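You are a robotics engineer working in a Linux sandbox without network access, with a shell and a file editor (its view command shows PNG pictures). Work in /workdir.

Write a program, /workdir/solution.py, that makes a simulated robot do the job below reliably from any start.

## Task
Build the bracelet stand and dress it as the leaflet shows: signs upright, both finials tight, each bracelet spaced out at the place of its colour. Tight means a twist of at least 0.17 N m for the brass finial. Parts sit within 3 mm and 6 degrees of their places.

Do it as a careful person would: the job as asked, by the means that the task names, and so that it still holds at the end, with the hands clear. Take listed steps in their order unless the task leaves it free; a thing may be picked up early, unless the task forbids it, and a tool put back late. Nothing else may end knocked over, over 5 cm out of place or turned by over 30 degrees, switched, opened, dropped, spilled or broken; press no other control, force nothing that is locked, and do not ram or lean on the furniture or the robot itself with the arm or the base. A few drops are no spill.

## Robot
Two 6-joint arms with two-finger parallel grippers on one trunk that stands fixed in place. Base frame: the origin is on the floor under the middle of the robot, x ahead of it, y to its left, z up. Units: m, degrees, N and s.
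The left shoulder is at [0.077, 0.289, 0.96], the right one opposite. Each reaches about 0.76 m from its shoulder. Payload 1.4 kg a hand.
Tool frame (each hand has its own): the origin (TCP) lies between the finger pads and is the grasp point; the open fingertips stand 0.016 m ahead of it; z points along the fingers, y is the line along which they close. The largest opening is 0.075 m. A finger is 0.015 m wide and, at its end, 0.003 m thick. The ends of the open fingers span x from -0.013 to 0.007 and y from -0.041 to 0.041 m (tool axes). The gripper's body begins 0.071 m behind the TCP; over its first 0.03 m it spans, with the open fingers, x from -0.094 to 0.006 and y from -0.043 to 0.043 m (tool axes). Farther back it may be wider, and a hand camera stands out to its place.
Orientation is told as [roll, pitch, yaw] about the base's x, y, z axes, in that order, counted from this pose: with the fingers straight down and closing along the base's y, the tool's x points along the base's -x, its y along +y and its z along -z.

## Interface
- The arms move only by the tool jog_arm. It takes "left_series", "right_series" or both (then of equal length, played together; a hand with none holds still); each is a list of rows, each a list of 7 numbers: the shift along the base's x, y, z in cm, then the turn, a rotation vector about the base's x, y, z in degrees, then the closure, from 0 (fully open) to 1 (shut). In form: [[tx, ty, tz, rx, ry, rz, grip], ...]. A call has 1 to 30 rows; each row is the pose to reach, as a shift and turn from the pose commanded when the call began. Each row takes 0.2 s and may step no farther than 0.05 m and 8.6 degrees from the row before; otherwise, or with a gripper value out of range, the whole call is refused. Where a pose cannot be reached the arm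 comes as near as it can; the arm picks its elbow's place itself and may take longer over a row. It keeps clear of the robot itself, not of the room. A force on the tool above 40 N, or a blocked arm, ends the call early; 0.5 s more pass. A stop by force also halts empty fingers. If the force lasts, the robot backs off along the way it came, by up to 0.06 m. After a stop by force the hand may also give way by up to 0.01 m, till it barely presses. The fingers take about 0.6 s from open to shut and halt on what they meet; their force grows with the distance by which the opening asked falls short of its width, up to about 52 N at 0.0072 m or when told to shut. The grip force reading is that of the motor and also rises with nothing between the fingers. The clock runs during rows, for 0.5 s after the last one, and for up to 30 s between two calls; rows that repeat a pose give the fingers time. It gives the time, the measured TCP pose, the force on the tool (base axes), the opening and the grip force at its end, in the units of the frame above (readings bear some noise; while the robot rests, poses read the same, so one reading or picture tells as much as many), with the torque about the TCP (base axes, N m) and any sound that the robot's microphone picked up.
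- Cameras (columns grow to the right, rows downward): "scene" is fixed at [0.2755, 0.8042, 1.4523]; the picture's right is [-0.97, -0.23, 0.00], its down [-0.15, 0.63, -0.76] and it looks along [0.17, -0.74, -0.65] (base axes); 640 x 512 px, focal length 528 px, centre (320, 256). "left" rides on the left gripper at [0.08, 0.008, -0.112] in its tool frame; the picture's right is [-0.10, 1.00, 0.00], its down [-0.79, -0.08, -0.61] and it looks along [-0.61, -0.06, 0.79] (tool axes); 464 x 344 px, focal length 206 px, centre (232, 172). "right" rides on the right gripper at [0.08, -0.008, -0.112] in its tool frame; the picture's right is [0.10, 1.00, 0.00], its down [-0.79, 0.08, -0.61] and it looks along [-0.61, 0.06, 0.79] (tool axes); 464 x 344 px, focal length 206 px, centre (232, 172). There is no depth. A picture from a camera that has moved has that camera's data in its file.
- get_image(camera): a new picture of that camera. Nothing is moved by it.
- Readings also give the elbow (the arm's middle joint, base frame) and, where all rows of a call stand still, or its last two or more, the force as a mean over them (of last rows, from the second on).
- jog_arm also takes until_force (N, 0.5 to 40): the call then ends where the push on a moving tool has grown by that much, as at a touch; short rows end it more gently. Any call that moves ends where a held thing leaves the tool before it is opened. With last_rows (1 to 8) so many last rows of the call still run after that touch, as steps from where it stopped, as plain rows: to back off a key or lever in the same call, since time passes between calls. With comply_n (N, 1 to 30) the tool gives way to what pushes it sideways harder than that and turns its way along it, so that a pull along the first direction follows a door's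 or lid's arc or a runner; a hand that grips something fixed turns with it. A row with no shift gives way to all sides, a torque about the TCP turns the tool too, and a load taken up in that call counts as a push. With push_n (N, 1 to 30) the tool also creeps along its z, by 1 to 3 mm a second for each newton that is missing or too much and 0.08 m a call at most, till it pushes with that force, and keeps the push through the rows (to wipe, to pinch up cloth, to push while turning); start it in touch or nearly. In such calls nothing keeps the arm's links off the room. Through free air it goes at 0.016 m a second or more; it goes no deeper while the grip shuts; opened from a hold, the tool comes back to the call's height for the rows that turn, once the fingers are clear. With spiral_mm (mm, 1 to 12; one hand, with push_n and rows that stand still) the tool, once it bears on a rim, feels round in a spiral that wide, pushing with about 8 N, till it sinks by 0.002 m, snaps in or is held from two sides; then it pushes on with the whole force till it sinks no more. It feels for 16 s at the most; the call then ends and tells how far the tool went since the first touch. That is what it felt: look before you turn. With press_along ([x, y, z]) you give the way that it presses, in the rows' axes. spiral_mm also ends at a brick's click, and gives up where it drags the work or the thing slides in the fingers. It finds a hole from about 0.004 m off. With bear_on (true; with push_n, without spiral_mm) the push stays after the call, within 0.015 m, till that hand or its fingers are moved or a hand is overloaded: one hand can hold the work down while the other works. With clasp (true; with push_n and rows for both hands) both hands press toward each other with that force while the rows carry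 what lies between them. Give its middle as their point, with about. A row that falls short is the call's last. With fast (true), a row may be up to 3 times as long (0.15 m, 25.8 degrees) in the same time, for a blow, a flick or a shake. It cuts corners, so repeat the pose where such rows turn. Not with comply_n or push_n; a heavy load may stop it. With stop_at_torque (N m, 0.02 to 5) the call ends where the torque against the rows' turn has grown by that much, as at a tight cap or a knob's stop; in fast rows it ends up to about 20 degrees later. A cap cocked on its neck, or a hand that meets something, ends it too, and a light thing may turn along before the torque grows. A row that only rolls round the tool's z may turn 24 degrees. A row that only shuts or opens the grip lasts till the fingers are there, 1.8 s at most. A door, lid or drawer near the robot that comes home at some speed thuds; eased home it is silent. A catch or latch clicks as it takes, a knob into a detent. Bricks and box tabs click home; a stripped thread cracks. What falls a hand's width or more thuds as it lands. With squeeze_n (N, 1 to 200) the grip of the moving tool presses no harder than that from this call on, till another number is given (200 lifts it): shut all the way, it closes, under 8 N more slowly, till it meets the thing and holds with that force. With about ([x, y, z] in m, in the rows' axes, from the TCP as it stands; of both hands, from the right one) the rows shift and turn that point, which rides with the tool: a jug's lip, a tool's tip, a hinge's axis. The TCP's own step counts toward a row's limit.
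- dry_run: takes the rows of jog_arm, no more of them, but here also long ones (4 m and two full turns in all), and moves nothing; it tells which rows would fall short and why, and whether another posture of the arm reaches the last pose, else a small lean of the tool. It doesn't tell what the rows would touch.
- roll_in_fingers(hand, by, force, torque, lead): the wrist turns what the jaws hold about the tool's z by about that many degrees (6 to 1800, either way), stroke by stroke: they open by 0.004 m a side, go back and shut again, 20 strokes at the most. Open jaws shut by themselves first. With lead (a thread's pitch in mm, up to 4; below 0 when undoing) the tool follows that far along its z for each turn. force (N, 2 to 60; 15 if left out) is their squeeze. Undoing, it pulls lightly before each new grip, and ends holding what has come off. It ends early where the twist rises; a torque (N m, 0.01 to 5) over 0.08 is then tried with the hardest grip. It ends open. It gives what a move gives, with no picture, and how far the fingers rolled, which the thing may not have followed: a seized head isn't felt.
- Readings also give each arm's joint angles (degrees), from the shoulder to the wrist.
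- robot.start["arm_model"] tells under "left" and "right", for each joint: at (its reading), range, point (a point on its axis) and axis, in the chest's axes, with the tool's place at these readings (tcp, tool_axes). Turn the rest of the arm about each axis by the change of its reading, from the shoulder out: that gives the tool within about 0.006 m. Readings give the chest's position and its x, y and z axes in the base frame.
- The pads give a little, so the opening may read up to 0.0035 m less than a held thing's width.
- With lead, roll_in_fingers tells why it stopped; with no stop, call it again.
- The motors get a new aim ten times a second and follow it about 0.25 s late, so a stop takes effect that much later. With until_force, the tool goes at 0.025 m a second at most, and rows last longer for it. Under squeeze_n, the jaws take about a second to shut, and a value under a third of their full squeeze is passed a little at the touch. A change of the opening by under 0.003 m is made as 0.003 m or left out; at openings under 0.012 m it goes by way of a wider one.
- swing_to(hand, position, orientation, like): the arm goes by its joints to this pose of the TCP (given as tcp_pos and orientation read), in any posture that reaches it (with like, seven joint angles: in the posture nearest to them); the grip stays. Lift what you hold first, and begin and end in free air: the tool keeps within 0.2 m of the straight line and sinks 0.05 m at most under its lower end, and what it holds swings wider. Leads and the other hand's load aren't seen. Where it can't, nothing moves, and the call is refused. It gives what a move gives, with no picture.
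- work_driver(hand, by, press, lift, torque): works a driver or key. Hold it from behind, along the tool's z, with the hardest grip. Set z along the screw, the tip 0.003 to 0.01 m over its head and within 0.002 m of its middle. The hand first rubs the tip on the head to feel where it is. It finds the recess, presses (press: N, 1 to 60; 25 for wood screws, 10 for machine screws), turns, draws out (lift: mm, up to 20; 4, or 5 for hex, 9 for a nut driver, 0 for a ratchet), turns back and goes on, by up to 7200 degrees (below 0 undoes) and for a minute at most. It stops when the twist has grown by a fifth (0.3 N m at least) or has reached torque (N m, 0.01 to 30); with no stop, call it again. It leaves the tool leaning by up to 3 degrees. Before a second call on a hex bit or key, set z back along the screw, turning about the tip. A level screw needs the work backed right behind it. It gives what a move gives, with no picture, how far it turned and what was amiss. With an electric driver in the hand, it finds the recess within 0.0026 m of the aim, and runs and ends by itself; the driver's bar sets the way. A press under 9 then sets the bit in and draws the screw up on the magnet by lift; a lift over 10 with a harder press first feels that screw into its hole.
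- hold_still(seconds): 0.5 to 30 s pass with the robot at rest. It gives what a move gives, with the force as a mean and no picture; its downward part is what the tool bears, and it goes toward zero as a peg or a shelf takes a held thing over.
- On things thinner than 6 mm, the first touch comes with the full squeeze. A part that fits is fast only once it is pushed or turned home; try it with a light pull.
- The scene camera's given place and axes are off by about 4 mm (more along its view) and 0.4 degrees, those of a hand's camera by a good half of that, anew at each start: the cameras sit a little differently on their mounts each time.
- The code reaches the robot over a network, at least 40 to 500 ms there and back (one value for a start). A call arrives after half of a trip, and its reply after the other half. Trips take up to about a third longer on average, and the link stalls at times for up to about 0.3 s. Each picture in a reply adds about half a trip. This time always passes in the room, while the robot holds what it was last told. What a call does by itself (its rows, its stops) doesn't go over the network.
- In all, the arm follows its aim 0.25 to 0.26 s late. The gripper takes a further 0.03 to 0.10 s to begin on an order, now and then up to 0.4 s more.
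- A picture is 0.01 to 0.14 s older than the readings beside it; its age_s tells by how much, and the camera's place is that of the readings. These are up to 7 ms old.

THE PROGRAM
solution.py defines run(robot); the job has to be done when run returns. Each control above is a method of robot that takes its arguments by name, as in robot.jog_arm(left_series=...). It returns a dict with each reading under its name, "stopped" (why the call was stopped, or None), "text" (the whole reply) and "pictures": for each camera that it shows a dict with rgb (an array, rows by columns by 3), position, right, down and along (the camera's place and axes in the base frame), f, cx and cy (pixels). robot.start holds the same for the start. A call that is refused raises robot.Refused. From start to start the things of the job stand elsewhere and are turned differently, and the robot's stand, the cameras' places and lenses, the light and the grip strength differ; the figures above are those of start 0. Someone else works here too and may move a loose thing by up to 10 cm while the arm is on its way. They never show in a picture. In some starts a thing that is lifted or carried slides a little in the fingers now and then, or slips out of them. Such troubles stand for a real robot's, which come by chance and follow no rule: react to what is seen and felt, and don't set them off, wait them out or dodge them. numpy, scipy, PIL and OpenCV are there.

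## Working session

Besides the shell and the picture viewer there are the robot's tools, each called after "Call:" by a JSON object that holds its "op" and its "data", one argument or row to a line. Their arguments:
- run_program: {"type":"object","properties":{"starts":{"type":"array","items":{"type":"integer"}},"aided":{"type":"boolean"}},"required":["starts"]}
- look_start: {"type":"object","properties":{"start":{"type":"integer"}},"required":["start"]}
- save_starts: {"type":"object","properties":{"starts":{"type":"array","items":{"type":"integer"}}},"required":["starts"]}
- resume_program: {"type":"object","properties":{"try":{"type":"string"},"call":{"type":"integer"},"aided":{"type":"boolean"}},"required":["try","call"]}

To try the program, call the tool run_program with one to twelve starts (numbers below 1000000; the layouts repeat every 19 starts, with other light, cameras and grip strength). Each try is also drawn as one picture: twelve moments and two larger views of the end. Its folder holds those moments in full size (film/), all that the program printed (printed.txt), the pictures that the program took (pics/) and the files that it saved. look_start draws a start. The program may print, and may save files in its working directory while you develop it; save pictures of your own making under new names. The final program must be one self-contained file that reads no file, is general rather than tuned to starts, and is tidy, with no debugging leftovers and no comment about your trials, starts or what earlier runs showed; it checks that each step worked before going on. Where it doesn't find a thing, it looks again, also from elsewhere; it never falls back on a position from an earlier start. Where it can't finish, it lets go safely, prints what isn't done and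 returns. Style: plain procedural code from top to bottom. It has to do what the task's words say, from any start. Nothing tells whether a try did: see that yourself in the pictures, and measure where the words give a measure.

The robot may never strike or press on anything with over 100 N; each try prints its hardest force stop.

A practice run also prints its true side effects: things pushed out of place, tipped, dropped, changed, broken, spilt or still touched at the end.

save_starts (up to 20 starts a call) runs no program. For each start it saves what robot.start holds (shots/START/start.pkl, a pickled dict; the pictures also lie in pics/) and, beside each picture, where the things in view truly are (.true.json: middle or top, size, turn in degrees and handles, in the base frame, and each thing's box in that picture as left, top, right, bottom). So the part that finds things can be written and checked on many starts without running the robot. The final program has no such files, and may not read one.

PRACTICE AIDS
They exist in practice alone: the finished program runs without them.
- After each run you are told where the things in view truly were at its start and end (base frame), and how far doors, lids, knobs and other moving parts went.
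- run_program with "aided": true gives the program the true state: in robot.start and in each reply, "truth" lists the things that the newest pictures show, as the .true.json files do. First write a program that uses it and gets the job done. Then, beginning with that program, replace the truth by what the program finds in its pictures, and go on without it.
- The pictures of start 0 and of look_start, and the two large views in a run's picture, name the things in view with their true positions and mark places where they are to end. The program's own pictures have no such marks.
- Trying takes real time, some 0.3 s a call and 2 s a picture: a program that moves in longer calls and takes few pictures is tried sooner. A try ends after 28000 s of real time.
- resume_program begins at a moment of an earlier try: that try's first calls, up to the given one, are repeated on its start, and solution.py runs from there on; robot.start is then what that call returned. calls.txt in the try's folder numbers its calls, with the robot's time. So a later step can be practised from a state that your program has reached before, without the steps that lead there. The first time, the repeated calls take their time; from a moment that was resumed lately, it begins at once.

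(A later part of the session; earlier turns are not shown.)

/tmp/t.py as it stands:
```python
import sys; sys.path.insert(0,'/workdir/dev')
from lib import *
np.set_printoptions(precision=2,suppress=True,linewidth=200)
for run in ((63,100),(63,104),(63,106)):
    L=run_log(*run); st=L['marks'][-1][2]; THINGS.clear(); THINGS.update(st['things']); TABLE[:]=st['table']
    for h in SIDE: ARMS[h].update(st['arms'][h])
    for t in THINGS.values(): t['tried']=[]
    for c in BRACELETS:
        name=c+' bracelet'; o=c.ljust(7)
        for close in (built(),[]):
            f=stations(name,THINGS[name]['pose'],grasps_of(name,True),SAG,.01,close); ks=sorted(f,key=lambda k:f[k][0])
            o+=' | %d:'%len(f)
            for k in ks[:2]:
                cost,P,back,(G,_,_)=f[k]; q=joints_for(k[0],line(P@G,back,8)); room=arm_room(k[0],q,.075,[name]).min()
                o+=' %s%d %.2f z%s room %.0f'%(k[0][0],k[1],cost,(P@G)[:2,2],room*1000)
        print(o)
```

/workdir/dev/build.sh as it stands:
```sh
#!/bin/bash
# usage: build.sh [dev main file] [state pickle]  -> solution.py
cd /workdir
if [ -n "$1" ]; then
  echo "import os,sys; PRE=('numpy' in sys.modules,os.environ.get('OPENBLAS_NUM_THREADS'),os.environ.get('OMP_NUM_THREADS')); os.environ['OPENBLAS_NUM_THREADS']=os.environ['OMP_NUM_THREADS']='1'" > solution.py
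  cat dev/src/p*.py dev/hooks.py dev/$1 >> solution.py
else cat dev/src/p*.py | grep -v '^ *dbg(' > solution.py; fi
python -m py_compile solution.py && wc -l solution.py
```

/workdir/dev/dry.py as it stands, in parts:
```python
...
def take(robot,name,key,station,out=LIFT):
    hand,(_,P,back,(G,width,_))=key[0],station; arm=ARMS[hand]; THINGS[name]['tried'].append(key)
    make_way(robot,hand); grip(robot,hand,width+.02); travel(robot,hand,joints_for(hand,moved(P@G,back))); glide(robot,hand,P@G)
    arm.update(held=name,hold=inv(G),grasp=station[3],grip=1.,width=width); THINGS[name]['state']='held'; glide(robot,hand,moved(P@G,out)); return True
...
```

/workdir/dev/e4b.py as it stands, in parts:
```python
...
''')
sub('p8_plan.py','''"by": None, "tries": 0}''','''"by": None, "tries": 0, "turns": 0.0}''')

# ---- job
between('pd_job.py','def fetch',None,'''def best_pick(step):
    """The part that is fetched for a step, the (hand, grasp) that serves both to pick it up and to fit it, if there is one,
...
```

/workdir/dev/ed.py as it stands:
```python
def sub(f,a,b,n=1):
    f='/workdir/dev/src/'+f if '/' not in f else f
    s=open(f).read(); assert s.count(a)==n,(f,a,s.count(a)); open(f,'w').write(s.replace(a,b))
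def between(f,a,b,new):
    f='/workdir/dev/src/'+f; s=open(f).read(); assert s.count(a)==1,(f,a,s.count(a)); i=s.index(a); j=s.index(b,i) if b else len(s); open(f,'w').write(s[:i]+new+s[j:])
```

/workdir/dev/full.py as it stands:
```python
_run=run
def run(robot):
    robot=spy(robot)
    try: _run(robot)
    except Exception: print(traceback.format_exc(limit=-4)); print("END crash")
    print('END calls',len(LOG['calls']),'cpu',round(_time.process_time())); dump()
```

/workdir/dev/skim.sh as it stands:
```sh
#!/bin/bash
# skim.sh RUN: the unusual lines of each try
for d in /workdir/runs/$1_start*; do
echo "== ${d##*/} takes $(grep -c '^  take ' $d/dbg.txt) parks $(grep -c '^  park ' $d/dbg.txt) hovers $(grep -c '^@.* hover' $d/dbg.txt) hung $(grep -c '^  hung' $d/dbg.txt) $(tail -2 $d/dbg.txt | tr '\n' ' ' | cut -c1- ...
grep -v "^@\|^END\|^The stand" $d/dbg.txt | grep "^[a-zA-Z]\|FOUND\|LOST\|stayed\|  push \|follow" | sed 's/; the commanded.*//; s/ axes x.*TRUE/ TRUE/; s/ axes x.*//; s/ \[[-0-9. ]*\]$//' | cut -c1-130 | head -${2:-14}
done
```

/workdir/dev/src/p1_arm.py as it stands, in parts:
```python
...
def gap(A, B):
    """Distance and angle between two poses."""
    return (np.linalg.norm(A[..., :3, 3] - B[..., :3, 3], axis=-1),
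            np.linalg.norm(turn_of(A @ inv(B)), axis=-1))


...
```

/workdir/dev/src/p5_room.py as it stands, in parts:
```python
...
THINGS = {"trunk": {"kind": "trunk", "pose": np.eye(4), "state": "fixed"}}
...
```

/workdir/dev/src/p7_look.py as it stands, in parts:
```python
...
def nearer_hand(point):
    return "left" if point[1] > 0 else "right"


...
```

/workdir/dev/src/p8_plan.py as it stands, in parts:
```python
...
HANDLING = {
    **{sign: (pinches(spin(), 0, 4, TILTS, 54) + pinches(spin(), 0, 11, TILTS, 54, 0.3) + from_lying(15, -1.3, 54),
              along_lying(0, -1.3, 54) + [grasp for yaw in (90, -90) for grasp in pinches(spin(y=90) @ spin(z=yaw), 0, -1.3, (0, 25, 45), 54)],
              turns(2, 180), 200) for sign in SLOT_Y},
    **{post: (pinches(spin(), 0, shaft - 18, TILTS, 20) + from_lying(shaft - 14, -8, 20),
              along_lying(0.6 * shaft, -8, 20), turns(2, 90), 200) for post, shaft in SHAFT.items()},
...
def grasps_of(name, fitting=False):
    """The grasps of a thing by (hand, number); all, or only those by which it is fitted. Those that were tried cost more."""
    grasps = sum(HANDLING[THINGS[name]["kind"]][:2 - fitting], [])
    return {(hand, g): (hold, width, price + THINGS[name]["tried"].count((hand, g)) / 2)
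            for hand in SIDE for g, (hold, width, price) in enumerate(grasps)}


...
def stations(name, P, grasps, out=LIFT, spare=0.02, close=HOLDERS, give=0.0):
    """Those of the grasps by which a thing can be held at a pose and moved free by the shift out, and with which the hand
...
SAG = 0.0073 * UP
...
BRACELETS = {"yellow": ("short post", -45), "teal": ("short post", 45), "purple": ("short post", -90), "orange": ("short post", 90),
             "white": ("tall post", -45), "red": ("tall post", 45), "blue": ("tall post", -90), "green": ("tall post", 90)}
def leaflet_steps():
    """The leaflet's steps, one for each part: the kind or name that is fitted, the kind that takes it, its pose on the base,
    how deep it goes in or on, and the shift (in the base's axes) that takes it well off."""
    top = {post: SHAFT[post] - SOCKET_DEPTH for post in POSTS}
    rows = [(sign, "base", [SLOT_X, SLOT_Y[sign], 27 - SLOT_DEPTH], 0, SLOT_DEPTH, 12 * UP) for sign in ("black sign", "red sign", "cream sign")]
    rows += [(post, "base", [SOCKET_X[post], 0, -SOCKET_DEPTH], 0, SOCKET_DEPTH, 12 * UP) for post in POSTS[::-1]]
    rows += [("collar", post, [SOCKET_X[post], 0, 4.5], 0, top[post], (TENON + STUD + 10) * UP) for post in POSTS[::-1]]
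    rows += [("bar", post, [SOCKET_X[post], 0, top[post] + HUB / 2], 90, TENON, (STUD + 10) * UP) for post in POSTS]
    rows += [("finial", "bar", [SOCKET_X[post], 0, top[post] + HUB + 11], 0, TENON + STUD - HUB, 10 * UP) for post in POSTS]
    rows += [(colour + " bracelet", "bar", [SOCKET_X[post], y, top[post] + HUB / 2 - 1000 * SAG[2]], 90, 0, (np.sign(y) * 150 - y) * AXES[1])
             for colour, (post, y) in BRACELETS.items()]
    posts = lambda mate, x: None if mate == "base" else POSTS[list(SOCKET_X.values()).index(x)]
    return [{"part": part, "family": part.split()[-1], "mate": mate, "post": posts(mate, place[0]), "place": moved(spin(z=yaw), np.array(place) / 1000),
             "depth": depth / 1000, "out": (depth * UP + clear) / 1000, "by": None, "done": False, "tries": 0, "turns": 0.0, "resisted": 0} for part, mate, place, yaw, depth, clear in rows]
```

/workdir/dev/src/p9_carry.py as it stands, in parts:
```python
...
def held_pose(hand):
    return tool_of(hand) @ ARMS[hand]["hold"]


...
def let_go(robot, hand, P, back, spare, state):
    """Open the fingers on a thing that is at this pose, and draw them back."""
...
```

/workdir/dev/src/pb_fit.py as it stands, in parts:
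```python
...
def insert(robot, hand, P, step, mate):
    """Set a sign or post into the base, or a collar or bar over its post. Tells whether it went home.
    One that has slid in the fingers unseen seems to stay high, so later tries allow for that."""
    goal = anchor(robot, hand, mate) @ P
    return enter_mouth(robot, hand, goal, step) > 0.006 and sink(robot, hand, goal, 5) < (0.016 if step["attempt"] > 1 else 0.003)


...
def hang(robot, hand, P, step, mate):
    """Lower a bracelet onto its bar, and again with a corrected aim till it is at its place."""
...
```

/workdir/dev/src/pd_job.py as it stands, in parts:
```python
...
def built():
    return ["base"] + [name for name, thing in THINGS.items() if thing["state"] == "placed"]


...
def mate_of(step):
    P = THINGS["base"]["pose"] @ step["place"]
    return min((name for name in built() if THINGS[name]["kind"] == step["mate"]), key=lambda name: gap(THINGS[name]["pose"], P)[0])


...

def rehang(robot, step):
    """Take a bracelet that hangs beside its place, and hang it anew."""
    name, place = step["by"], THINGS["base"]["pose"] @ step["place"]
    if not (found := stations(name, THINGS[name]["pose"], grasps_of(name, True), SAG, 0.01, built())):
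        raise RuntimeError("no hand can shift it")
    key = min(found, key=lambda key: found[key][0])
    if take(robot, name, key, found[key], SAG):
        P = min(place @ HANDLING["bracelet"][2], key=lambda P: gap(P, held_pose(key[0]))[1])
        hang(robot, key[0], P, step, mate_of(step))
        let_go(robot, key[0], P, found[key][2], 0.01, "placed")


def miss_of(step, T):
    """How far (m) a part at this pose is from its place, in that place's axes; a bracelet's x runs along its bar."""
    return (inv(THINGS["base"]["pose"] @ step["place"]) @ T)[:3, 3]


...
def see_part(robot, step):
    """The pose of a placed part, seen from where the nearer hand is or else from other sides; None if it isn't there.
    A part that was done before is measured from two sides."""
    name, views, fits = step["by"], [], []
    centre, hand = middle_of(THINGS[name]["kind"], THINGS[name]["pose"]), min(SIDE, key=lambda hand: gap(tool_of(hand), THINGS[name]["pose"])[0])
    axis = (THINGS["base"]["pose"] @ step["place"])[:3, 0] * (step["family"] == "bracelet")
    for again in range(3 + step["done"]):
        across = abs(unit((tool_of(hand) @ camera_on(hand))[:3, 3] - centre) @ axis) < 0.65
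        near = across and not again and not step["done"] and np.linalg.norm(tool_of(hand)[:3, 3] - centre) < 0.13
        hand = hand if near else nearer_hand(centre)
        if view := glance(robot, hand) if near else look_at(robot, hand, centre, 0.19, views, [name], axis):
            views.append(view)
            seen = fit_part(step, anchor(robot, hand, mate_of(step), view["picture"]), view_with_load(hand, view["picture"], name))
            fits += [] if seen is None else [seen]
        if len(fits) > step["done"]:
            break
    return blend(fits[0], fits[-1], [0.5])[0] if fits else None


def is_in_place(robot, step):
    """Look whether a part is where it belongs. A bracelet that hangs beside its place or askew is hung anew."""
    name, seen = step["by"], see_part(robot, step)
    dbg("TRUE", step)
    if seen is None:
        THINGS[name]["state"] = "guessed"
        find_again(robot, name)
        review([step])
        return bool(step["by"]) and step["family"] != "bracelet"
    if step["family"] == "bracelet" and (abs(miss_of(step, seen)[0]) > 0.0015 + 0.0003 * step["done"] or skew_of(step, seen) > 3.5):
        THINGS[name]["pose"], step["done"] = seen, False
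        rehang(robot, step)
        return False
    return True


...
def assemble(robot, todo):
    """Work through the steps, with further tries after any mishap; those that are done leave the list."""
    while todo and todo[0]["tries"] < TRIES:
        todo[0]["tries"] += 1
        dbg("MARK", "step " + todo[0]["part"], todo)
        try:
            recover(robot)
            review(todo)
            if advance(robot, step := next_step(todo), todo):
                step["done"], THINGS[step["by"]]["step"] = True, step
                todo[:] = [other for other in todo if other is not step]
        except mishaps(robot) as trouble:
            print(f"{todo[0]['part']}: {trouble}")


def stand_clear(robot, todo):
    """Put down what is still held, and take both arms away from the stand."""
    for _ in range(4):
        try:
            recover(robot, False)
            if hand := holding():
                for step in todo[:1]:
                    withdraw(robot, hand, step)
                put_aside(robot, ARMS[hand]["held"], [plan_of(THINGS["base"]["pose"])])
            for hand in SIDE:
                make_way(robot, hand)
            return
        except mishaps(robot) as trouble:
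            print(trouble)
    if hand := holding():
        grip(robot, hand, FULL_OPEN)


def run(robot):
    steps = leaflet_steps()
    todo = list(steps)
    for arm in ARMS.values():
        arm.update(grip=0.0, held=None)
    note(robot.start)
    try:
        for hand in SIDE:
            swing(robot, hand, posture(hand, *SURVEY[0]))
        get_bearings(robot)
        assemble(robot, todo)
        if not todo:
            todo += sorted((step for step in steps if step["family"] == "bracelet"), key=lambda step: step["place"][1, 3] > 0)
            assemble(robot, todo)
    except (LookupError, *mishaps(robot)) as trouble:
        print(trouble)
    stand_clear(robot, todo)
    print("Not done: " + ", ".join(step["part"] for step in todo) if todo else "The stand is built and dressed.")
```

```bash
cd /workdir/dev; python - <<'EOF'
s=open('/tmp/t.py').read()
s=s.replace("for close in (built(),[]):","for close in ([],):").replace("grasps_of(name,True),","{k:g for k,g in grasps_of(name,True).items() if (k[0]=='left')==(BRACELETS[c][1]>0)},").replace("ks[:2]","ks[:4]")
open('/tmp/t.py','w').write(s)
EOF
OMP_NUM_THREADS=1 python /tmp/t.py
```

```text
yellow  | 9: r5 1.05 z[0.25 0.34] room 13 r3 1.07 z[0. 0.] room 5 r4 1.08 z[0.26 0.17] room 10 r2 1.15 z[-0.   -0.17] room 5
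teal    | 9: l5 1.00 z[ 0.23 -0.35] room 13 l4 1.04 z[ 0.25 -0.18] room 10 l3 1.09 z[-0. -0.] room 5 l6 1.12 z[ 0.21 -0.51] room 14
purple  | 14: r3 0.95 z[ 0.26 -0.01] room 14 r4 1.00 z[0.26 0.17] room 14 r2 1.00 z[ 0.25 -0.18] room 12 r5 1.09 z[0.25 0.34] room 14
orange  | 16: l3 0.92 z[ 0.26 -0.01] room 14 l4 0.96 z[ 0.25 -0.18] room 14 l2 0.98 z[0.26 0.17] room 12 l5 1.03 z[ 0.23 -0.35] room 14
white   | 9: r5 0.86 z[0.01 0.34] room 15 r6 0.86 z[0.01 0.5 ] room 15 r4 0.96 z[0.26 0.17] room 10 r7 0.98 z[0.02 0.64] room 15
red     | 10: l5 0.89 z[ 0.23 -0.35] room 13 l6 0.97 z[ 0.21 -0.51] room 14 l4 0.98 z[ 0.25 -0.18] room 10 l7 1.01 z[-0.02 -0.64] room 15
blue    | 16: r5 0.81 z[0.01 0.34] room 15 r4 0.85 z[0.26 0.17] room 14 r3 0.85 z[ 0.26 -0.01] room 14 r6 0.86 z[0.01 0.5 ] room 15
green   | 16: l4 0.85 z[ 0.25 -0.18] room 14 l5 0.89 z[ 0.23 -0.35] room 14 l3 0.91 z[ 0.26 -0.01] room 14 l6 0.98 z[ 0.21 -0.51] room 14
yellow  | 9: r5 1.02 z[0.24 0.34] room 13 r4 1.06 z[0.25 0.17] room 10 r3 1.08 z[-0.  0.] room 5 r6 1.15 z[0.22 0.5 ] room 14
teal    | 9: l5 1.08 z[ 0.24 -0.34] room 13 l3 1.08 z[ 0. -0.] room 5 l4 1.10 z[ 0.26 -0.17] room 10 l2 1.14 z[-0.    0.17] room 5
purple  | 16: r3 0.94 z[0.26 0.  ] room 14 r4 0.98 z[0.25 0.17] room 14 r2 0.99 z[ 0.26 -0.17] room 12 r5 1.06 z[0.24 0.34] room 14
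orange  | 16: l3 0.97 z[0.26 0.  ] room 14 l2 1.01 z[0.25 0.17] room 12 l4 1.02 z[ 0.26 -0.17] room 14 l5 1.13 z[ 0.24 -0.34] room 14
white   | 10: r5 0.89 z[0.24 0.34] room 13 r6 0.93 z[-0.   0.5] room 15 r4 0.97 z[0.25 0.17] room 10 r7 1.00 z[-0.    0.64] room 15
red     | 10: l5 0.86 z[ 0.   -0.34] room 15 l6 0.89 z[ 0.  -0.5] room 15 l4 0.98 z[ 0.26 -0.17] room 10 l7 1.02 z[ 0.   -0.64] room 15
blue    | 16: r4 0.85 z[0.25 0.17] room 14 r3 0.88 z[0.26 0.  ] room 14 r5 0.90 z[0.24 0.34] room 14 r6 0.94 z[-0.   0.5] room 15
green   | 16: l5 0.83 z[ 0.   -0.34] room 15 l3 0.86 z[0.26 0.  ] room 14 l4 0.87 z[ 0.26 -0.17] room 14 l6 0.90 z[ 0.  -0.5] room 15
yellow  | 9: r5 0.99 z[0.24 0.34] room 13 r4 1.03 z[0.25 0.17] room 10 r3 1.08 z[-0.  0.] room 5 r6 1.11 z[0.22 0.5 ] room 14
teal    | 10: l3 1.05 z[ 0. -0.] room 5 l5 1.05 z[ 0.24 -0.34] room 13 l4 1.07 z[ 0.26 -0.17] room 10 l2 1.08 z[-0.    0.17] room 5
purple  | 14: r3 0.90 z[0.26 0.  ] room 14 r4 0.94 z[0.25 0.17] room 14 r2 0.96 z[ 0.26 -0.17] room 12 r5 1.02 z[0.24 0.34] room 14
orange  | 16: l3 0.94 z[0.26 0.  ] room 14 l2 0.98 z[0.25 0.17] room 12 l4 1.00 z[ 0.26 -0.17] room 14 l5 1.10 z[ 0.24 -0.34] room 14
white   | 9: r5 0.88 z[0.24 0.34] room 13 r6 0.93 z[-0.   0.5] room 15 r4 0.98 z[0.25 0.17] room 10 r7 0.99 z[-0.    0.64] room 15
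red     | 10: l6 0.88 z[ 0.  -0.5] room 15 l5 0.88 z[ 0.   -0.34] room 15 l4 0.95 z[ 0.26 -0.17] room 10 l7 1.01 z[ 0.   -0.64] room 15
blue    | 16: r4 0.84 z[0.25 0.17] room 14 r5 0.88 z[0.24 0.34] room 14 r3 0.89 z[0.26 0.  ] room 14 r6 0.91 z[-0.   0.5] room 15
green   | 16: l3 0.83 z[0.26 0.  ] room 14 l4 0.84 z[ 0.26 -0.17] room 14 l5 0.85 z[ 0.   -0.34] room 15 l6 0.89 z[ 0.  -0.5] room 15
```

```bash
cd /workdir/dev; cat > /tmp/e.py <<'EOF'
import sys; sys.path.insert(0,'/workdir/dev')
from ed import *
between('pd_job.py','def rehang(robot, step):','def miss_of(','''def rehang(robot, step):
    """Take a bracelet that hangs beside its place, and hang it anew. The hand on its side has the better view of it."""
    name, place = step["by"], THINGS["base"]["pose"] @ step["place"]
    close = [other for other in built() if THINGS[other]["kind"] != "finial" and abs(miss_of(step, THINGS[other]["pose"])[1]) < 0.02]
    if not (found := stations(name, THINGS[name]["pose"], grasps_of(name, True), SAG, 0.01, close)):
        raise RuntimeError("no hand can shift it")
    key = min(found, key=lambda key: found[key][0] + (key[0] != nearer_hand(step["place"][:3, 3])))
    if take(robot, name, key, found[key], SAG):
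        P = min(place @ HANDLING["bracelet"][2], key=lambda P: gap(P, held_pose(key[0]))[1])
        hang(robot, key[0], P, step, mate_of(step))
        let_go(robot, key[0], P, found[key][2], 0.01, "placed")


''')
sub('pd_job.py','''    A part that was done before is measured from two sides."""
    name, views, fits = step["by"], [], []''','''    A part that has passed before is measured from two sides."""
    name, views, fits, twice = step["by"], [], [], step["passed"] > 0''')
sub('pd_job.py','range(3 + step["done"])','range(3 + twice)')
sub('pd_job.py','not again and not step["done"]','not again and not twice')
sub('pd_job.py','len(fits) > step["done"]','len(fits) > twice')
sub('pd_job.py','0.0003 * step["done"]','0.0003 * step["passed"]')
sub('pd_job.py','''THINGS[name]["pose"], step["done"] = seen, False''','''THINGS[name]["pose"] = seen''')
sub('pd_job.py','step["done"], THINGS[step["by"]]["step"] = True, step','step["passed"], THINGS[step["by"]]["step"] = step["passed"] + 1, step')
sub('p8_plan.py','"done": False,','"passed": 0,')
sub('pd_job.py','''        if not todo:
            todo += sorted((step for step in steps if step["family"] == "bracelet"), key=lambda step: step["place"][1, 3] > 0)
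            assemble(robot, todo)
''','''        check_bracelets(robot, [step for step in steps if step["family"] == "bracelet"], todo)
''')
sub('pd_job.py','''def stand_clear(''','''def check_bracelets(robot, steps, todo):
    """Go over the bracelets again till none has to be touched, since hanging one may shift another."""
    for _ in range(4):
        if todo or all(step["tries"] == 1 < step["passed"] for step in steps):
            return
        for step in sorted(steps, key=lambda step: step["place"][1, 3] > 0):
            step["tries"] = 0
            todo.append(step)
        assemble(robot, todo)


def stand_clear(''')
EOF
python /tmp/e.py; grep -n '"done"' src/*.py *.py | head; python - <<'EOF'
s=open('/tmp/t.py').read()
s=s.replace("for close in ([],):","step=[x for x in leaflet_steps() if x['part']==name][0]\n        for close in ([o_ for o_ in built() if THINGS[o_]['kind']!='finial' and abs(miss_of(step,THINGS[o_]['pose'])[1])<.02],):").replace("(63,104),","")
open('/tmp/t.py','w').write(s)
EOF
OMP_NUM_THREADS=1 python /tmp/t.py
```

```text
e4.py:287:        near = not again and np.linalg.norm(tool_of(hand)[:3, 3] - centre) < 0.13 and not step.get("done")
e4.py:309:    if step["family"] == "bracelet" and abs(miss_of(step, seen)[0]) > (0.002 if step.get("done") else 0.0016):
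e4.py:310:        THINGS[name]["pose"], step["done"] = seen, False
e4b.py:120:        near = not again and np.linalg.norm(tool_of(hand)[:3, 3] - centre) < 0.13 and not step.get("done")
e4b.py:142:    if step["family"] == "bracelet" and abs(miss_of(step, seen)[0]) > (0.002 if step.get("done") else 0.0016):
e4b.py:143:        THINGS[name]["pose"], step["done"] = seen, False
e5.py:11:                step["done"], tries = True, 0
e5.py:18:sub('p8_plan.py','"by": None, "tries": 0, "turns": 0.0}','"by": None, "done": False, "turns": 0.0}')
e5.py:19:sub('pd_job.py','step.get("done")','step["done"]',2)
yellow  | 11: r6 0.49 z[0.24 0.49] room 14 r5 0.50 z[0.25 0.34] room 13 r4 0.77 z[0.26 0.17] room 10 r2 0.80 z[ 0.25 -0.18] room 7
teal    | 15: l6 0.44 z[ 0.21 -0.51] room 14 l5 0.46 z[ 0.23 -0.35] room 13 l7 0.61 z[ 0.18 -0.65] room 14 l4 0.73 z[ 0.25 -0.18] room 10
purple  | 15: r4 0.31 z[0.26 0.17] room 14 r5 0.40 z[0.25 0.34] room 14 r3 0.54 z[ 0.26 -0.01] room 14 r6 0.69 z[0.24 0.49] room 14
orange  | 16: l4 0.27 z[ 0.25 -0.18] room 14 l5 0.35 z[ 0.23 -0.35] room 14 l6 0.47 z[ 0.21 -0.51] room 14 l3 0.51 z[ 0.26 -0.01] room 14
white   | 13: r5 0.29 z[0.01 0.34] room 15 r6 0.29 z[0.01 0.5 ] room 15 r7 0.41 z[0.02 0.64] room 15 r9 0.49 z[0.02 0.77] room 10
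red     | 15: l6 0.28 z[ 0.21 -0.51] room 14 l5 0.34 z[ 0.23 -0.35] room 13 l7 0.42 z[ 0.18 -0.65] room 14 l10 0.49 z[-0.02 -0.82] room 9
blue    | 16: r4 0.16 z[0.26 0.17] room 14 r5 0.22 z[0.25 0.34] room 14 r6 0.29 z[0.01 0.5 ] room 15 r7 0.43 z[0.02 0.64] room 15
green   | 16: l4 0.17 z[ 0.25 -0.18] room 14 l5 0.21 z[ 0.23 -0.35] room 14 l6 0.30 z[ 0.21 -0.51] room 14 l7 0.45 z[ 0.18 -0.65] room 14
yellow  | 11: r6 0.43 z[0.22 0.5 ] room 14 r5 0.44 z[0.24 0.34] room 13 r7 0.60 z[0.2  0.64] room 14 r4 0.72 z[0.25 0.17] room 10
teal    | 14: l5 0.50 z[ 0.24 -0.34] room 13 l6 0.52 z[ 0.22 -0.5 ] room 14 l4 0.76 z[ 0.26 -0.17] room 10 l2 0.78 z[0.25 0.17] room 7
purple  | 15: r4 0.26 z[0.25 0.17] room 14 r5 0.34 z[0.24 0.34] room 14 r6 0.46 z[0.22 0.5 ] room 14 r3 0.49 z[0.26 0.  ] room 14
orange  | 16: l4 0.31 z[ 0.26 -0.17] room 14 l5 0.41 z[ 0.24 -0.34] room 14 l3 0.53 z[0.26 0.  ] room 14 l6 0.71 z[ 0.22 -0.5 ] room 14
white   | 12: r6 0.27 z[0.22 0.5 ] room 14 r5 0.33 z[0.24 0.34] room 13 r7 0.41 z[0.2  0.64] room 14 r10 0.47 z[-0.    0.82] room 9
red     | 15: l6 0.30 z[ 0.22 -0.5 ] room 14 l5 0.31 z[ 0.   -0.34] room 15 l7 0.44 z[ 0.   -0.64] room 15 l9 0.52 z[ 0.   -0.77] room 10
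blue    | 16: r4 0.16 z[0.25 0.17] room 14 r5 0.19 z[0.24 0.34] room 14 r6 0.29 z[0.22 0.5 ] room 14 r7 0.43 z[-0.    0.64] room 15
green   | 16: l4 0.16 z[ 0.26 -0.17] room 14 l5 0.22 z[ 0.24 -0.34] room 14 l6 0.32 z[ 0.  -0.5] room 15 l3 0.42 z[0.26 0.  ] room 14
```

```bash
cd /workdir/dev; ./build.sh full.py
```

```text
2878 solution.py
```

Call:
{"op": "run_program", "data": {
  "starts": [107,108,109,110,111,112,113]
}}

```text
start 107: the program ran to its end; ended at 3144 s after 1165 calls; force stops 0; side effects: none; picture: runs/064_start107/film.png
truly, at the start (base frame, m): weighted stand base middle [0.446, 0.121, 0.754], turned -178.0 degrees; short oak post middle [0.605, 0.3, 0.809], turned -90.0 degrees; square brass collar middle [0.756, 0.316, 0.744], turned 127.0 degrees; velvet bar middle [0.553, 0.404, 0.763], turned -92.0 degrees; tall oak post middle [0.605, 0.36, 0.852], turned -90.0 degrees; square brass collar middle [0.63, 0.508, 0.744], turned -39.0 degrees; velvet bar middle [0.483, -0.177, 0.763], turned -93.0 degrees; sign plate middle [0.61, -0.145, 0.773], turned -90.0 degrees; sign plate middle [0.65, -0.145, 0.773], turned -90.0 degrees; sign plate middle [0.57, -0.145, 0.773], turned -90.0 degrees; wide laced bracelet middle [0.387, -0.228, 0.778], turned -96.0 degrees; wide laced bracelet middle [0.357, 0.321, 0.772], turned 176.0 degrees; wide laced bracelet middle [0.44, 0.426, 0.778], turned -84.0 degrees; wide laced bracelet middle [0.325, -0.049, 0.75], turned -89.0 degrees; wide laced bracelet middle [0.445, 0.378, 0.778], turned -84.0 degrees; wide laced bracelet middle [0.383, 0.568, 0.75], turned -82.0 degrees
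truly, at the end (base frame, m): weighted stand base middle [0.411, 0.061, 0.754], turned -89.0 degrees; velvet bar middle [0.381, 0.061, 0.84], turned 91.0 degrees; tall oak post middle [0.477, 0.062, 0.852], turned -91.0 degrees; square brass collar middle [0.477, 0.062, 0.772], turned -179.0 degrees; velvet bar middle [0.477, 0.062, 0.925], turned -91.0 degrees; wide laced bracelet middle [0.381, 0.107, 0.833], turned 91.0 degrees; wide laced bracelet middle [0.38, 0.017, 0.833], turned 91.0 degrees; wide laced bracelet middle [0.381, -0.029, 0.833], turned -89.0 degrees; wide laced bracelet middle [0.479, 0.153, 0.918], turned 91.0 degrees; wide laced bracelet middle [0.478, 0.107, 0.918], turned 90.0 degrees; wide laced bracelet middle [0.476, 0.016, 0.918], turned -91.0 degrees; wide laced bracelet middle [0.476, -0.028, 0.918], turned -91.0 degrees; brass finial middle [0.381, 0.061, 0.873], turned 34.0 degrees; brass finial middle [0.477, 0.062, 0.958], turned -154.0 degrees; bangle tray middle [0.443, 0.402, 0.748], turned -84.0 degrees
The stand is built and dressed.
END calls 1165 cpu 167

start 108: the program ran to its end; ended at 2845 s after 1161 calls; force stops 0; side effects: none; picture: runs/064_start108/film.png
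truly, at the start (base frame, m): weighted stand base middle [0.398, 0.117, 0.754], turned 104.0 degrees; short oak post middle [0.555, 0.3, 0.809], turned -90.0 degrees; square brass collar middle [0.725, 0.489, 0.744], turned -170.0 degrees; velvet bar middle [0.643, 0.275, 0.763], turned -97.0 degrees; tall oak post middle [0.555, 0.36, 0.852], turned -90.0 degrees; square brass collar middle [0.482, 0.308, 0.744], turned 173.0 degrees; velvet bar middle [0.444, -0.348, 0.763], turned -73.0 degrees; sign plate middle [0.56, -0.145, 0.773], turned -90.0 degrees; sign plate middle [0.6, -0.145, 0.773], turned -90.0 degrees; sign plate middle [0.52, -0.145, 0.773], turned -90.0 degrees; wide laced bracelet middle [0.326, -0.207, 0.778], turned -92.0 degrees; wide laced bracelet middle [0.41, 0.319, 0.75], turned -15.0 degrees; wide laced bracelet middle [0.458, 0.42, 0.75], turned 91.0 degrees; wide laced bracelet middle [0.441, -0.107, 0.75], turned 97.0 degrees; wide laced bracelet middle [0.263, 0.407, 0.75], turned -179.0 degrees; wide laced bracelet middle [0.31, 0.581, 0.75], turned 10.0 degrees
truly, at the end (base frame, m): weighted stand base middle [0.377, 0.039, 0.754], turned -91.0 degrees; square brass collar middle [0.443, 0.038, 0.772], turned 89.0 degrees; velvet bar middle [0.442, 0.038, 0.925], turned -91.0 degrees; tall oak post middle [0.443, 0.038, 0.852], turned -91.0 degrees; velvet bar middle [0.346, 0.039, 0.84], turned 88.0 degrees; sign plate middle [0.29, -0.025, 0.773], turned -90.0 degrees; wide laced bracelet middle [0.348, 0.127, 0.833], turned -91.0 degrees; wide laced bracelet middle [0.348, 0.084, 0.833], turned 88.0 degrees; wide laced bracelet middle [0.345, -0.006, 0.833], turned 88.0 degrees; wide laced bracelet middle [0.345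, -0.051, 0.833], turned -92.0 degrees; wide laced bracelet middle [0.445, 0.128, 0.918], turned 90.0 degrees; wide laced bracelet middle [0.443, 0.082, 0.918], turned 90.0 degrees; wide laced bracelet middle [0.442, -0.007, 0.918], turned -92.0 degrees; wide laced bracelet middle [0.441, -0.052, 0.918], turned -91.0 degrees; brass finial middle [0.346, 0.039, 0.873], turned 128.0 degrees; brass finial middle [0.443, 0.038, 0.958], turned -145.0 degrees
The stand is built and dressed.
END calls 1161 cpu 167

start 109: the program ran to its end; ended at 3113 s after 1070 calls; force stops 0; side effects: none; picture: runs/064_start109/film.png
truly, at the start (base frame, m): weighted stand base middle [0.462, -0.028, 0.754], turned -93.0 degrees; short oak post middle [0.505, 0.2, 0.809], turned -90.0 degrees; square brass collar middle [0.527, 0.123, 0.744], turned 81.0 degrees; velvet bar middle [0.414, 0.377, 0.763], turned -92.0 degrees; tall oak post middle [0.505, 0.26, 0.852], turned -90.0 degrees; square brass collar middle [0.617, 0.362, 0.744], turned 33.0 degrees; velvet bar middle [0.382, -0.334, 0.763], turned -91.0 degrees; sign plate middle [0.51, -0.245, 0.773], turned -90.0 degrees; sign plate middle [0.55, -0.245, 0.773], turned -90.0 degrees; sign plate middle [0.47, -0.245, 0.773], turned -90.0 degrees; wide laced bracelet middle [0.285, -0.324, 0.778], turned -90.0 degrees; wide laced bracelet middle [0.259, 0.051, 0.75], turned 97.0 degrees; wide laced bracelet middle [0.298, 0.337, 0.778], turned -88.0 degrees; wide laced bracelet middle [0.251, -0.077, 0.75], turned 101.0 degrees; wide laced bracelet middle [0.417, 0.146, 0.75], turned 131.0 degrees; wide laced bracelet middle [0.297, 0.385, 0.778], turned -88.0 degrees
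truly, at the end (base frame, m): weighted stand base middle [0.413, -0.01, 0.754], turned -90.0 degrees; square brass collar middle [0.383, -0.01, 0.772], turned 90.0 degrees; velvet bar middle [0.384, -0.01, 0.84], turned 90.0 degrees; tall oak post middle [0.479, -0.01, 0.852], turned -92.0 degrees; square brass collar middle [0.479, -0.01, 0.772], turned 0.0 degrees; velvet bar middle [0.479, -0.01, 0.925], turned 88.0 degrees; sign plate middle [0.327, 0.054, 0.773], turned -90.0 degrees; sign plate middle [0.328, -0.011, 0.773], turned -90.0 degrees; sign plate middle [0.327, -0.075, 0.773], turned -90.0 degrees; wide laced bracelet middle [0.383, 0.079, 0.833], turned 90.0 degrees; wide laced bracelet middle [0.385, 0.033, 0.833], turned 90.0 degrees; wide laced bracelet middle [0.384, -0.054, 0.833], turned 90.0 degrees; wide laced bracelet middle [0.384, -0.1, 0.833], turned -90.0 degrees; wide laced bracelet middle [0.481, 0.08, 0.918], turned 90.0 degrees; wide laced bracelet middle [0.481, 0.034, 0.918], turned 89.0 degrees; wide laced bracelet middle [0.478, -0.055, 0.918], turned -92.0 degrees
The stand is built and dressed.
END calls 1070 cpu 165

start 110: the program ran to its end; ended at 2870 s after 1029 calls; force stops 0; side effects: none; picture: runs/064_start110/film.png
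truly, at the start (base frame, m): weighted stand base middle [0.379, 0.055, 0.754], turned 83.0 degrees; short oak post middle [0.505, 0.25, 0.809], turned -90.0 degrees; square brass collar middle [0.595, 0.199, 0.744], turned 131.0 degrees; velvet bar middle [0.4, 0.379, 0.763], turned -83.0 degrees; tall oak post middle [0.505, 0.31, 0.852], turned -90.0 degrees; square brass collar middle [0.631, 0.423, 0.744], turned -110.0 degrees; velvet bar middle [0.413, -0.214, 0.763], turned -95.0 degrees; sign plate middle [0.51, -0.195, 0.773], turned -90.0 degrees; sign plate middle [0.55, -0.195, 0.773], turned -90.0 degrees; sign plate middle [0.47, -0.195, 0.773], turned -90.0 degrees; wide laced bracelet middle [0.285, -0.29, 0.778], turned -76.0 degrees; wide laced bracelet middle [0.209, 0.176, 0.75], turned -179.0 degrees; wide laced bracelet middle [0.285, 0.374, 0.778], turned -90.0 degrees; wide laced bracelet middle [0.322, -0.117, 0.75], turned 130.0 degrees; wide laced bracelet middle [0.285, 0.326, 0.778], turned -90.0 degrees; wide laced bracelet middle [0.286, 0.512, 0.75], turned 148.0 degrees
truly, at the end (base frame, m): weighted stand base middle [0.367, 0.046, 0.754], turned -89.0 degrees; velvet bar middle [0.432, 0.047, 0.925], turned -90.0 degrees; wide laced bracelet middle [0.433, 0.137, 0.918], turned 91.0 degrees; wide laced bracelet middle [0.433, 0.092, 0.918], turned 91.0 degrees; wide laced bracelet middle [0.432, 0.003, 0.918], turned -91.0 degrees; brass finial middle [0.433, 0.047, 0.958], turned 73.0 degrees; bangle tray middle [0.279, -0.267, 0.748], turned -76.0 degrees
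The stand is built and dressed.
END calls 1029 cpu 163

start 111: the program ran to its end; ended at 2601 s after 1019 calls; force stops 0; side effects: none; picture: runs/064_start111/film.png
truly, at the start (base frame, m): weighted stand base middle [0.444, 0.105, 0.754], turned -91.0 degrees; short oak post middle [0.555, 0.3, 0.809], turned -90.0 degrees; square brass collar middle [0.425, 0.263, 0.744], turned -108.0 degrees; velvet bar middle [0.631, 0.044, 0.763], turned 91.0 degrees; tall oak post middle [0.555, 0.36, 0.852], turned -90.0 degrees; square brass collar middle [0.676, 0.394, 0.744], turned -43.0 degrees; velvet bar middle [0.599, -0.37, 0.763], turned -86.0 degrees; sign plate middle [0.56, -0.145, 0.773], turned -90.0 degrees; sign plate middle [0.6, -0.145, 0.773], turned -90.0 degrees; sign plate middle [0.52, -0.145, 0.773], turned -90.0 degrees; wide laced bracelet middle [0.287, -0.144, 0.75], turned 91.0 degrees; wide laced bracelet middle [0.3, 0.286, 0.778], turned -99.0 degrees; wide laced bracelet middle [0.466, 0.392, 0.75], turned 112.0 degrees; wide laced bracelet middle [0.284, 0.003, 0.75], turned -81.0 degrees; wide laced bracelet middle [0.307, 0.334, 0.778], turned -99.0 degrees; wide laced bracelet middle [0.389, 0.547, 0.75], turned 70.0 degrees
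truly, at the end (base frame, m): weighted stand base middle [0.384, 0.017, 0.754], turned -90.0 degrees; square brass collar middle [0.354, 0.017, 0.772], turned 90.0 degrees; velvet bar middle [0.45, 0.017, 0.925], turned 89.0 degrees; tall oak post middle [0.45, 0.017, 0.852], turned -91.0 degrees; square brass collar middle [0.45, 0.017, 0.772], turned -90.0 degrees; velvet bar middle [0.354, 0.018, 0.84], turned 90.0 degrees; sign plate middle [0.299, 0.081, 0.773], turned -90.0 degrees; sign plate middle [0.299, 0.017, 0.773], turned -90.0 degrees; sign plate middle [0.298, -0.047, 0.773], turned -90.0 degrees; wide laced bracelet middle [0.352, 0.108, 0.833], turned 90.0 degrees; wide laced bracelet middle [0.353, 0.062, 0.833], turned -90.0 degrees; wide laced bracelet middle [0.354, -0.026, 0.833], turned 90.0 degrees; wide laced bracelet middle [0.355, -0.072, 0.833], turned -89.0 degrees; wide laced bracelet middle [0.45, 0.107, 0.918], turned 90.0 degrees; wide laced bracelet middle [0.452, 0.062, 0.918], turned 91.0 degrees; wide laced bracelet middle [0.45, -0.028, 0.918], turned -91.0 degrees
The stand is built and dressed.
END calls 1019 cpu 150

start 112: the program ran to its end; ended at 2565 s after 1025 calls; force stops 0; side effects: none; picture: runs/064_start112/film.png
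truly, at the start (base frame, m): weighted stand base middle [0.477, 0.057, 0.754], turned -166.0 degrees; short oak post middle [0.605, 0.25, 0.809], turned -90.0 degrees; square brass collar middle [0.67, 0.04, 0.744], turned -85.0 degrees; velvet bar middle [0.484, 0.409, 0.763], turned 89.0 degrees; tall oak post middle [0.605, 0.31, 0.852], turned -90.0 degrees; square brass collar middle [0.552, 0.323, 0.744], turned -20.0 degrees; velvet bar middle [0.51, -0.279, 0.763], turned -84.0 degrees; sign plate middle [0.61, -0.195, 0.773], turned -90.0 degrees; sign plate middle [0.65, -0.195, 0.773], turned -90.0 degrees; sign plate middle [0.57, -0.195, 0.773], turned -90.0 degrees; wide laced bracelet middle [0.387, -0.266, 0.778], turned -81.0 degrees; wide laced bracelet middle [0.371, 0.234, 0.778], turned -100.0 degrees; wide laced bracelet middle [0.387, 0.329, 0.778], turned -100.0 degrees; wide laced bracelet middle [0.373, -0.171, 0.778], turned -81.0 degrees; wide laced bracelet middle [0.379, 0.282, 0.778], turned -100.0 degrees; wide laced bracelet middle [0.384, 0.48, 0.75], turned 22.0 degrees
truly, at the end (base frame, m): weighted stand base middle [0.409, 0.003, 0.754], turned -90.0 degrees; square brass collar middle [0.475, 0.003, 0.772], turned 180.0 degrees; velvet bar middle [0.379, 0.003, 0.84], turned -91.0 degrees; tall oak post middle [0.475, 0.003, 0.852], turned -92.0 degrees; velvet bar middle [0.475, 0.003, 0.925], turned 90.0 degrees; sign plate middle [0.323, 0.067, 0.773], turned -90.0 degrees; sign plate middle [0.323, 0.002, 0.773], turned -90.0 degrees; sign plate middle [0.323, -0.062, 0.773], turned -90.0 degrees; wide laced bracelet middle [0.379, 0.092, 0.833], turned -91.0 degrees; wide laced bracelet middle [0.381, 0.048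, 0.833], turned -91.0 degrees; wide laced bracelet middle [0.379, -0.042, 0.833], turned 86.0 degrees; wide laced bracelet middle [0.379, -0.088, 0.833], turned -91.0 degrees; wide laced bracelet middle [0.475, 0.093, 0.918], turned 90.0 degrees; wide laced bracelet middle [0.476, 0.047, 0.918], turned 90.0 degrees; wide laced bracelet middle [0.476, -0.042, 0.918], turned -90.0 degrees; wide laced bracelet middle [0.476, -0.088, 0.918], turned -90.0 degrees
The stand is built and dressed.
END calls 1025 cpu 140

start 113: the program ran to its end; ended at 2796 s after 1073 calls; force stops 0; side effects: none; picture: runs/064_start113/film.png
truly, at the start (base frame, m): weighted stand base middle [0.386, 0.06, 0.754], turned -15.0 degrees; short oak post middle [0.555, 0.25, 0.809], turned -90.0 degrees; square brass collar middle [0.698, 0.395, 0.744], turned -1.0 degrees; velvet bar middle [0.463, 0.364, 0.763], turned -92.0 degrees; tall oak post middle [0.555, 0.31, 0.852], turned -90.0 degrees; square brass collar middle [0.663, 0.233, 0.744], turned -162.0 degrees; velvet bar middle [0.423, -0.312, 0.763], turned 95.0 degrees; sign plate middle [0.56, -0.195, 0.773], turned -90.0 degrees; sign plate middle [0.6, -0.195, 0.773], turned -90.0 degrees; sign plate middle [0.52, -0.195, 0.773], turned -90.0 degrees; wide laced bracelet middle [0.314, -0.321, 0.778], turned -101.0 degrees; wide laced bracelet middle [0.363, 0.236, 0.772], turned 170.0 degrees; wide laced bracelet middle [0.338, 0.347, 0.778], turned -102.0 degrees; wide laced bracelet middle [0.353, -0.121, 0.75], turned 31.0 degrees; wide laced bracelet middle [0.328, 0.3, 0.778], turned -102.0 degrees; wide laced bracelet middle [0.382, 0.55, 0.75], turned 95.0 degrees
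truly, at the end (base frame, m): weighted stand base middle [0.369, 0.027, 0.754], turned -90.0 degrees; square brass collar middle [0.435, 0.027, 0.772], turned -91.0 degrees; velvet bar middle [0.339, 0.028, 0.84], turned 89.0 degrees; tall oak post middle [0.435, 0.027, 0.852], turned -92.0 degrees; velvet bar middle [0.435, 0.027, 0.925], turned -92.0 degrees; sign plate middle [0.283, 0.092, 0.773], turned -90.0 degrees; sign plate middle [0.283, 0.027, 0.773], turned -90.0 degrees; sign plate middle [0.282, -0.036, 0.773], turned -90.0 degrees; wide laced bracelet middle [0.341, 0.118, 0.833], turned -91.0 degrees; wide laced bracelet middle [0.341, 0.075, 0.833], turned 89.0 degrees; wide laced bracelet middle [0.337, -0.017, 0.833], turned 89.0 degrees; wide laced bracelet middle [0.337, -0.063, 0.833], turned -91.0 degrees; wide laced bracelet middle [0.438, 0.117, 0.918], turned 89.0 degrees; wide laced bracelet middle [0.437, 0.071, 0.918], turned 89.0 degrees; wide laced bracelet middle [0.432, -0.019, 0.918], turned -92.0 degrees; wide laced bracelet middle [0.431, -0.062, 0.918], turned 88.0 degrees
The stand is built and dressed.
END calls 1073 cpu 147
```

```bash
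cd /workdir/dev; ./skim.sh 064 | head -150; wc -l src/*.py
```

```text
== 064_start107 takes 25 parks 5 hovers 21 hung 20 The stand is built and dressed. END calls 1165 cpu 167 
base: the left arm was stopped: stopped in row 14 (left hand): the held thing left the tool
  stayed base [-7.8 0.3 -0.2 -0.1 -0.1 -11.2] 0.7509
base: the left arm was stopped: stopped in row 7 (left hand): the held thing left the tool
  stayed base [-1.4 0.6 -0.3 0.1 0.0 -10.3] 0.2838
  FOUND base upright
  push collar 1 left [0.631 0.510] [-0.013 0.048 0.000]
  FOUND collar 1 upright
  stayed collar 1 [-1.5 0.9 0.6 -0.1 0.1 -0.2] 0.7984
  stayed collar 1 [0.3 -0.3 0.1 -0.0 0.0 -0.1] 0.7336
  push collar 2 left [0.757 0.317] [-0.043 0.025 0.000]
  FOUND collar 2 upright
== 064_start108 takes 33 parks 6 hovers 23 hung 19 The stand is built and dressed. END calls 1161 cpu 167 
  stayed bar 1 [0.1 -2.0 0.1 0.0 -0.0 0.0] -0.1555
  FOUND bar 1 upright
  stayed bar 2 [-1.5 0.3 0.1 -0.1 -0.0 1.1] 0.7052
== 064_start109 takes 25 parks 2 hovers 20 hung 21 The stand is built and dressed. END calls 1070 cpu 165 
finial: the left arm was stopped: stopped in row 5 (left hand): the held thing left the tool
finial: the left arm was stopped: stopped in row 7 (left hand): the held thing left the tool
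== 064_start110 takes 23 parks 2 hovers 23 hung 21 The stand is built and dressed. END calls 1029 cpu 163 
cream sign: the right arm was stopped: ["row 5 (row 5: the arm would meet the robot's body; short by 0.004 m and 1.0 degrees)"]
cream sign: the right arm was stopped: ["row 5 (row 5: the arm would meet the robot's body; short by 0.004 m and 1.0 degrees)"]
== 064_start111 takes 24 parks 3 hovers 22 hung 13 The stand is built and dressed. END calls 1019 cpu 150 
== 064_start112 takes 23 parks 1 hovers 22 hung 19 The stand is built and dressed. END calls 1025 cpu 140 
  push collar 1 left [0.669 0.038] [-0.092 0.092 0.000]
  FOUND collar 1 upright
== 064_start113 takes 25 parks 0 hovers 19 hung 26 The stand is built and dressed. END calls 1073 cpu 147 
base: it isn't where it was
  stayed base [0.4 1.6 -0.1 0.1 0.0 0.3] 0.07055
  FOUND base upright
     5 src/p0_head.py
   156 src/p1_arm.py
   189 src/p2_shapes.py
   465 src/p3_vision.py
   139 src/p4_calib.py
   125 src/p5_room.py
   119 src/p6_move.py
   293 src/p7_look.py
   207 src/p8_plan.py
   360 src/p9_carry.py
   198 src/pa_base.py
   143 src/pb_fit.py
    91 src/pc_screw.py
   278 src/pd_job.py
  2768 total
```

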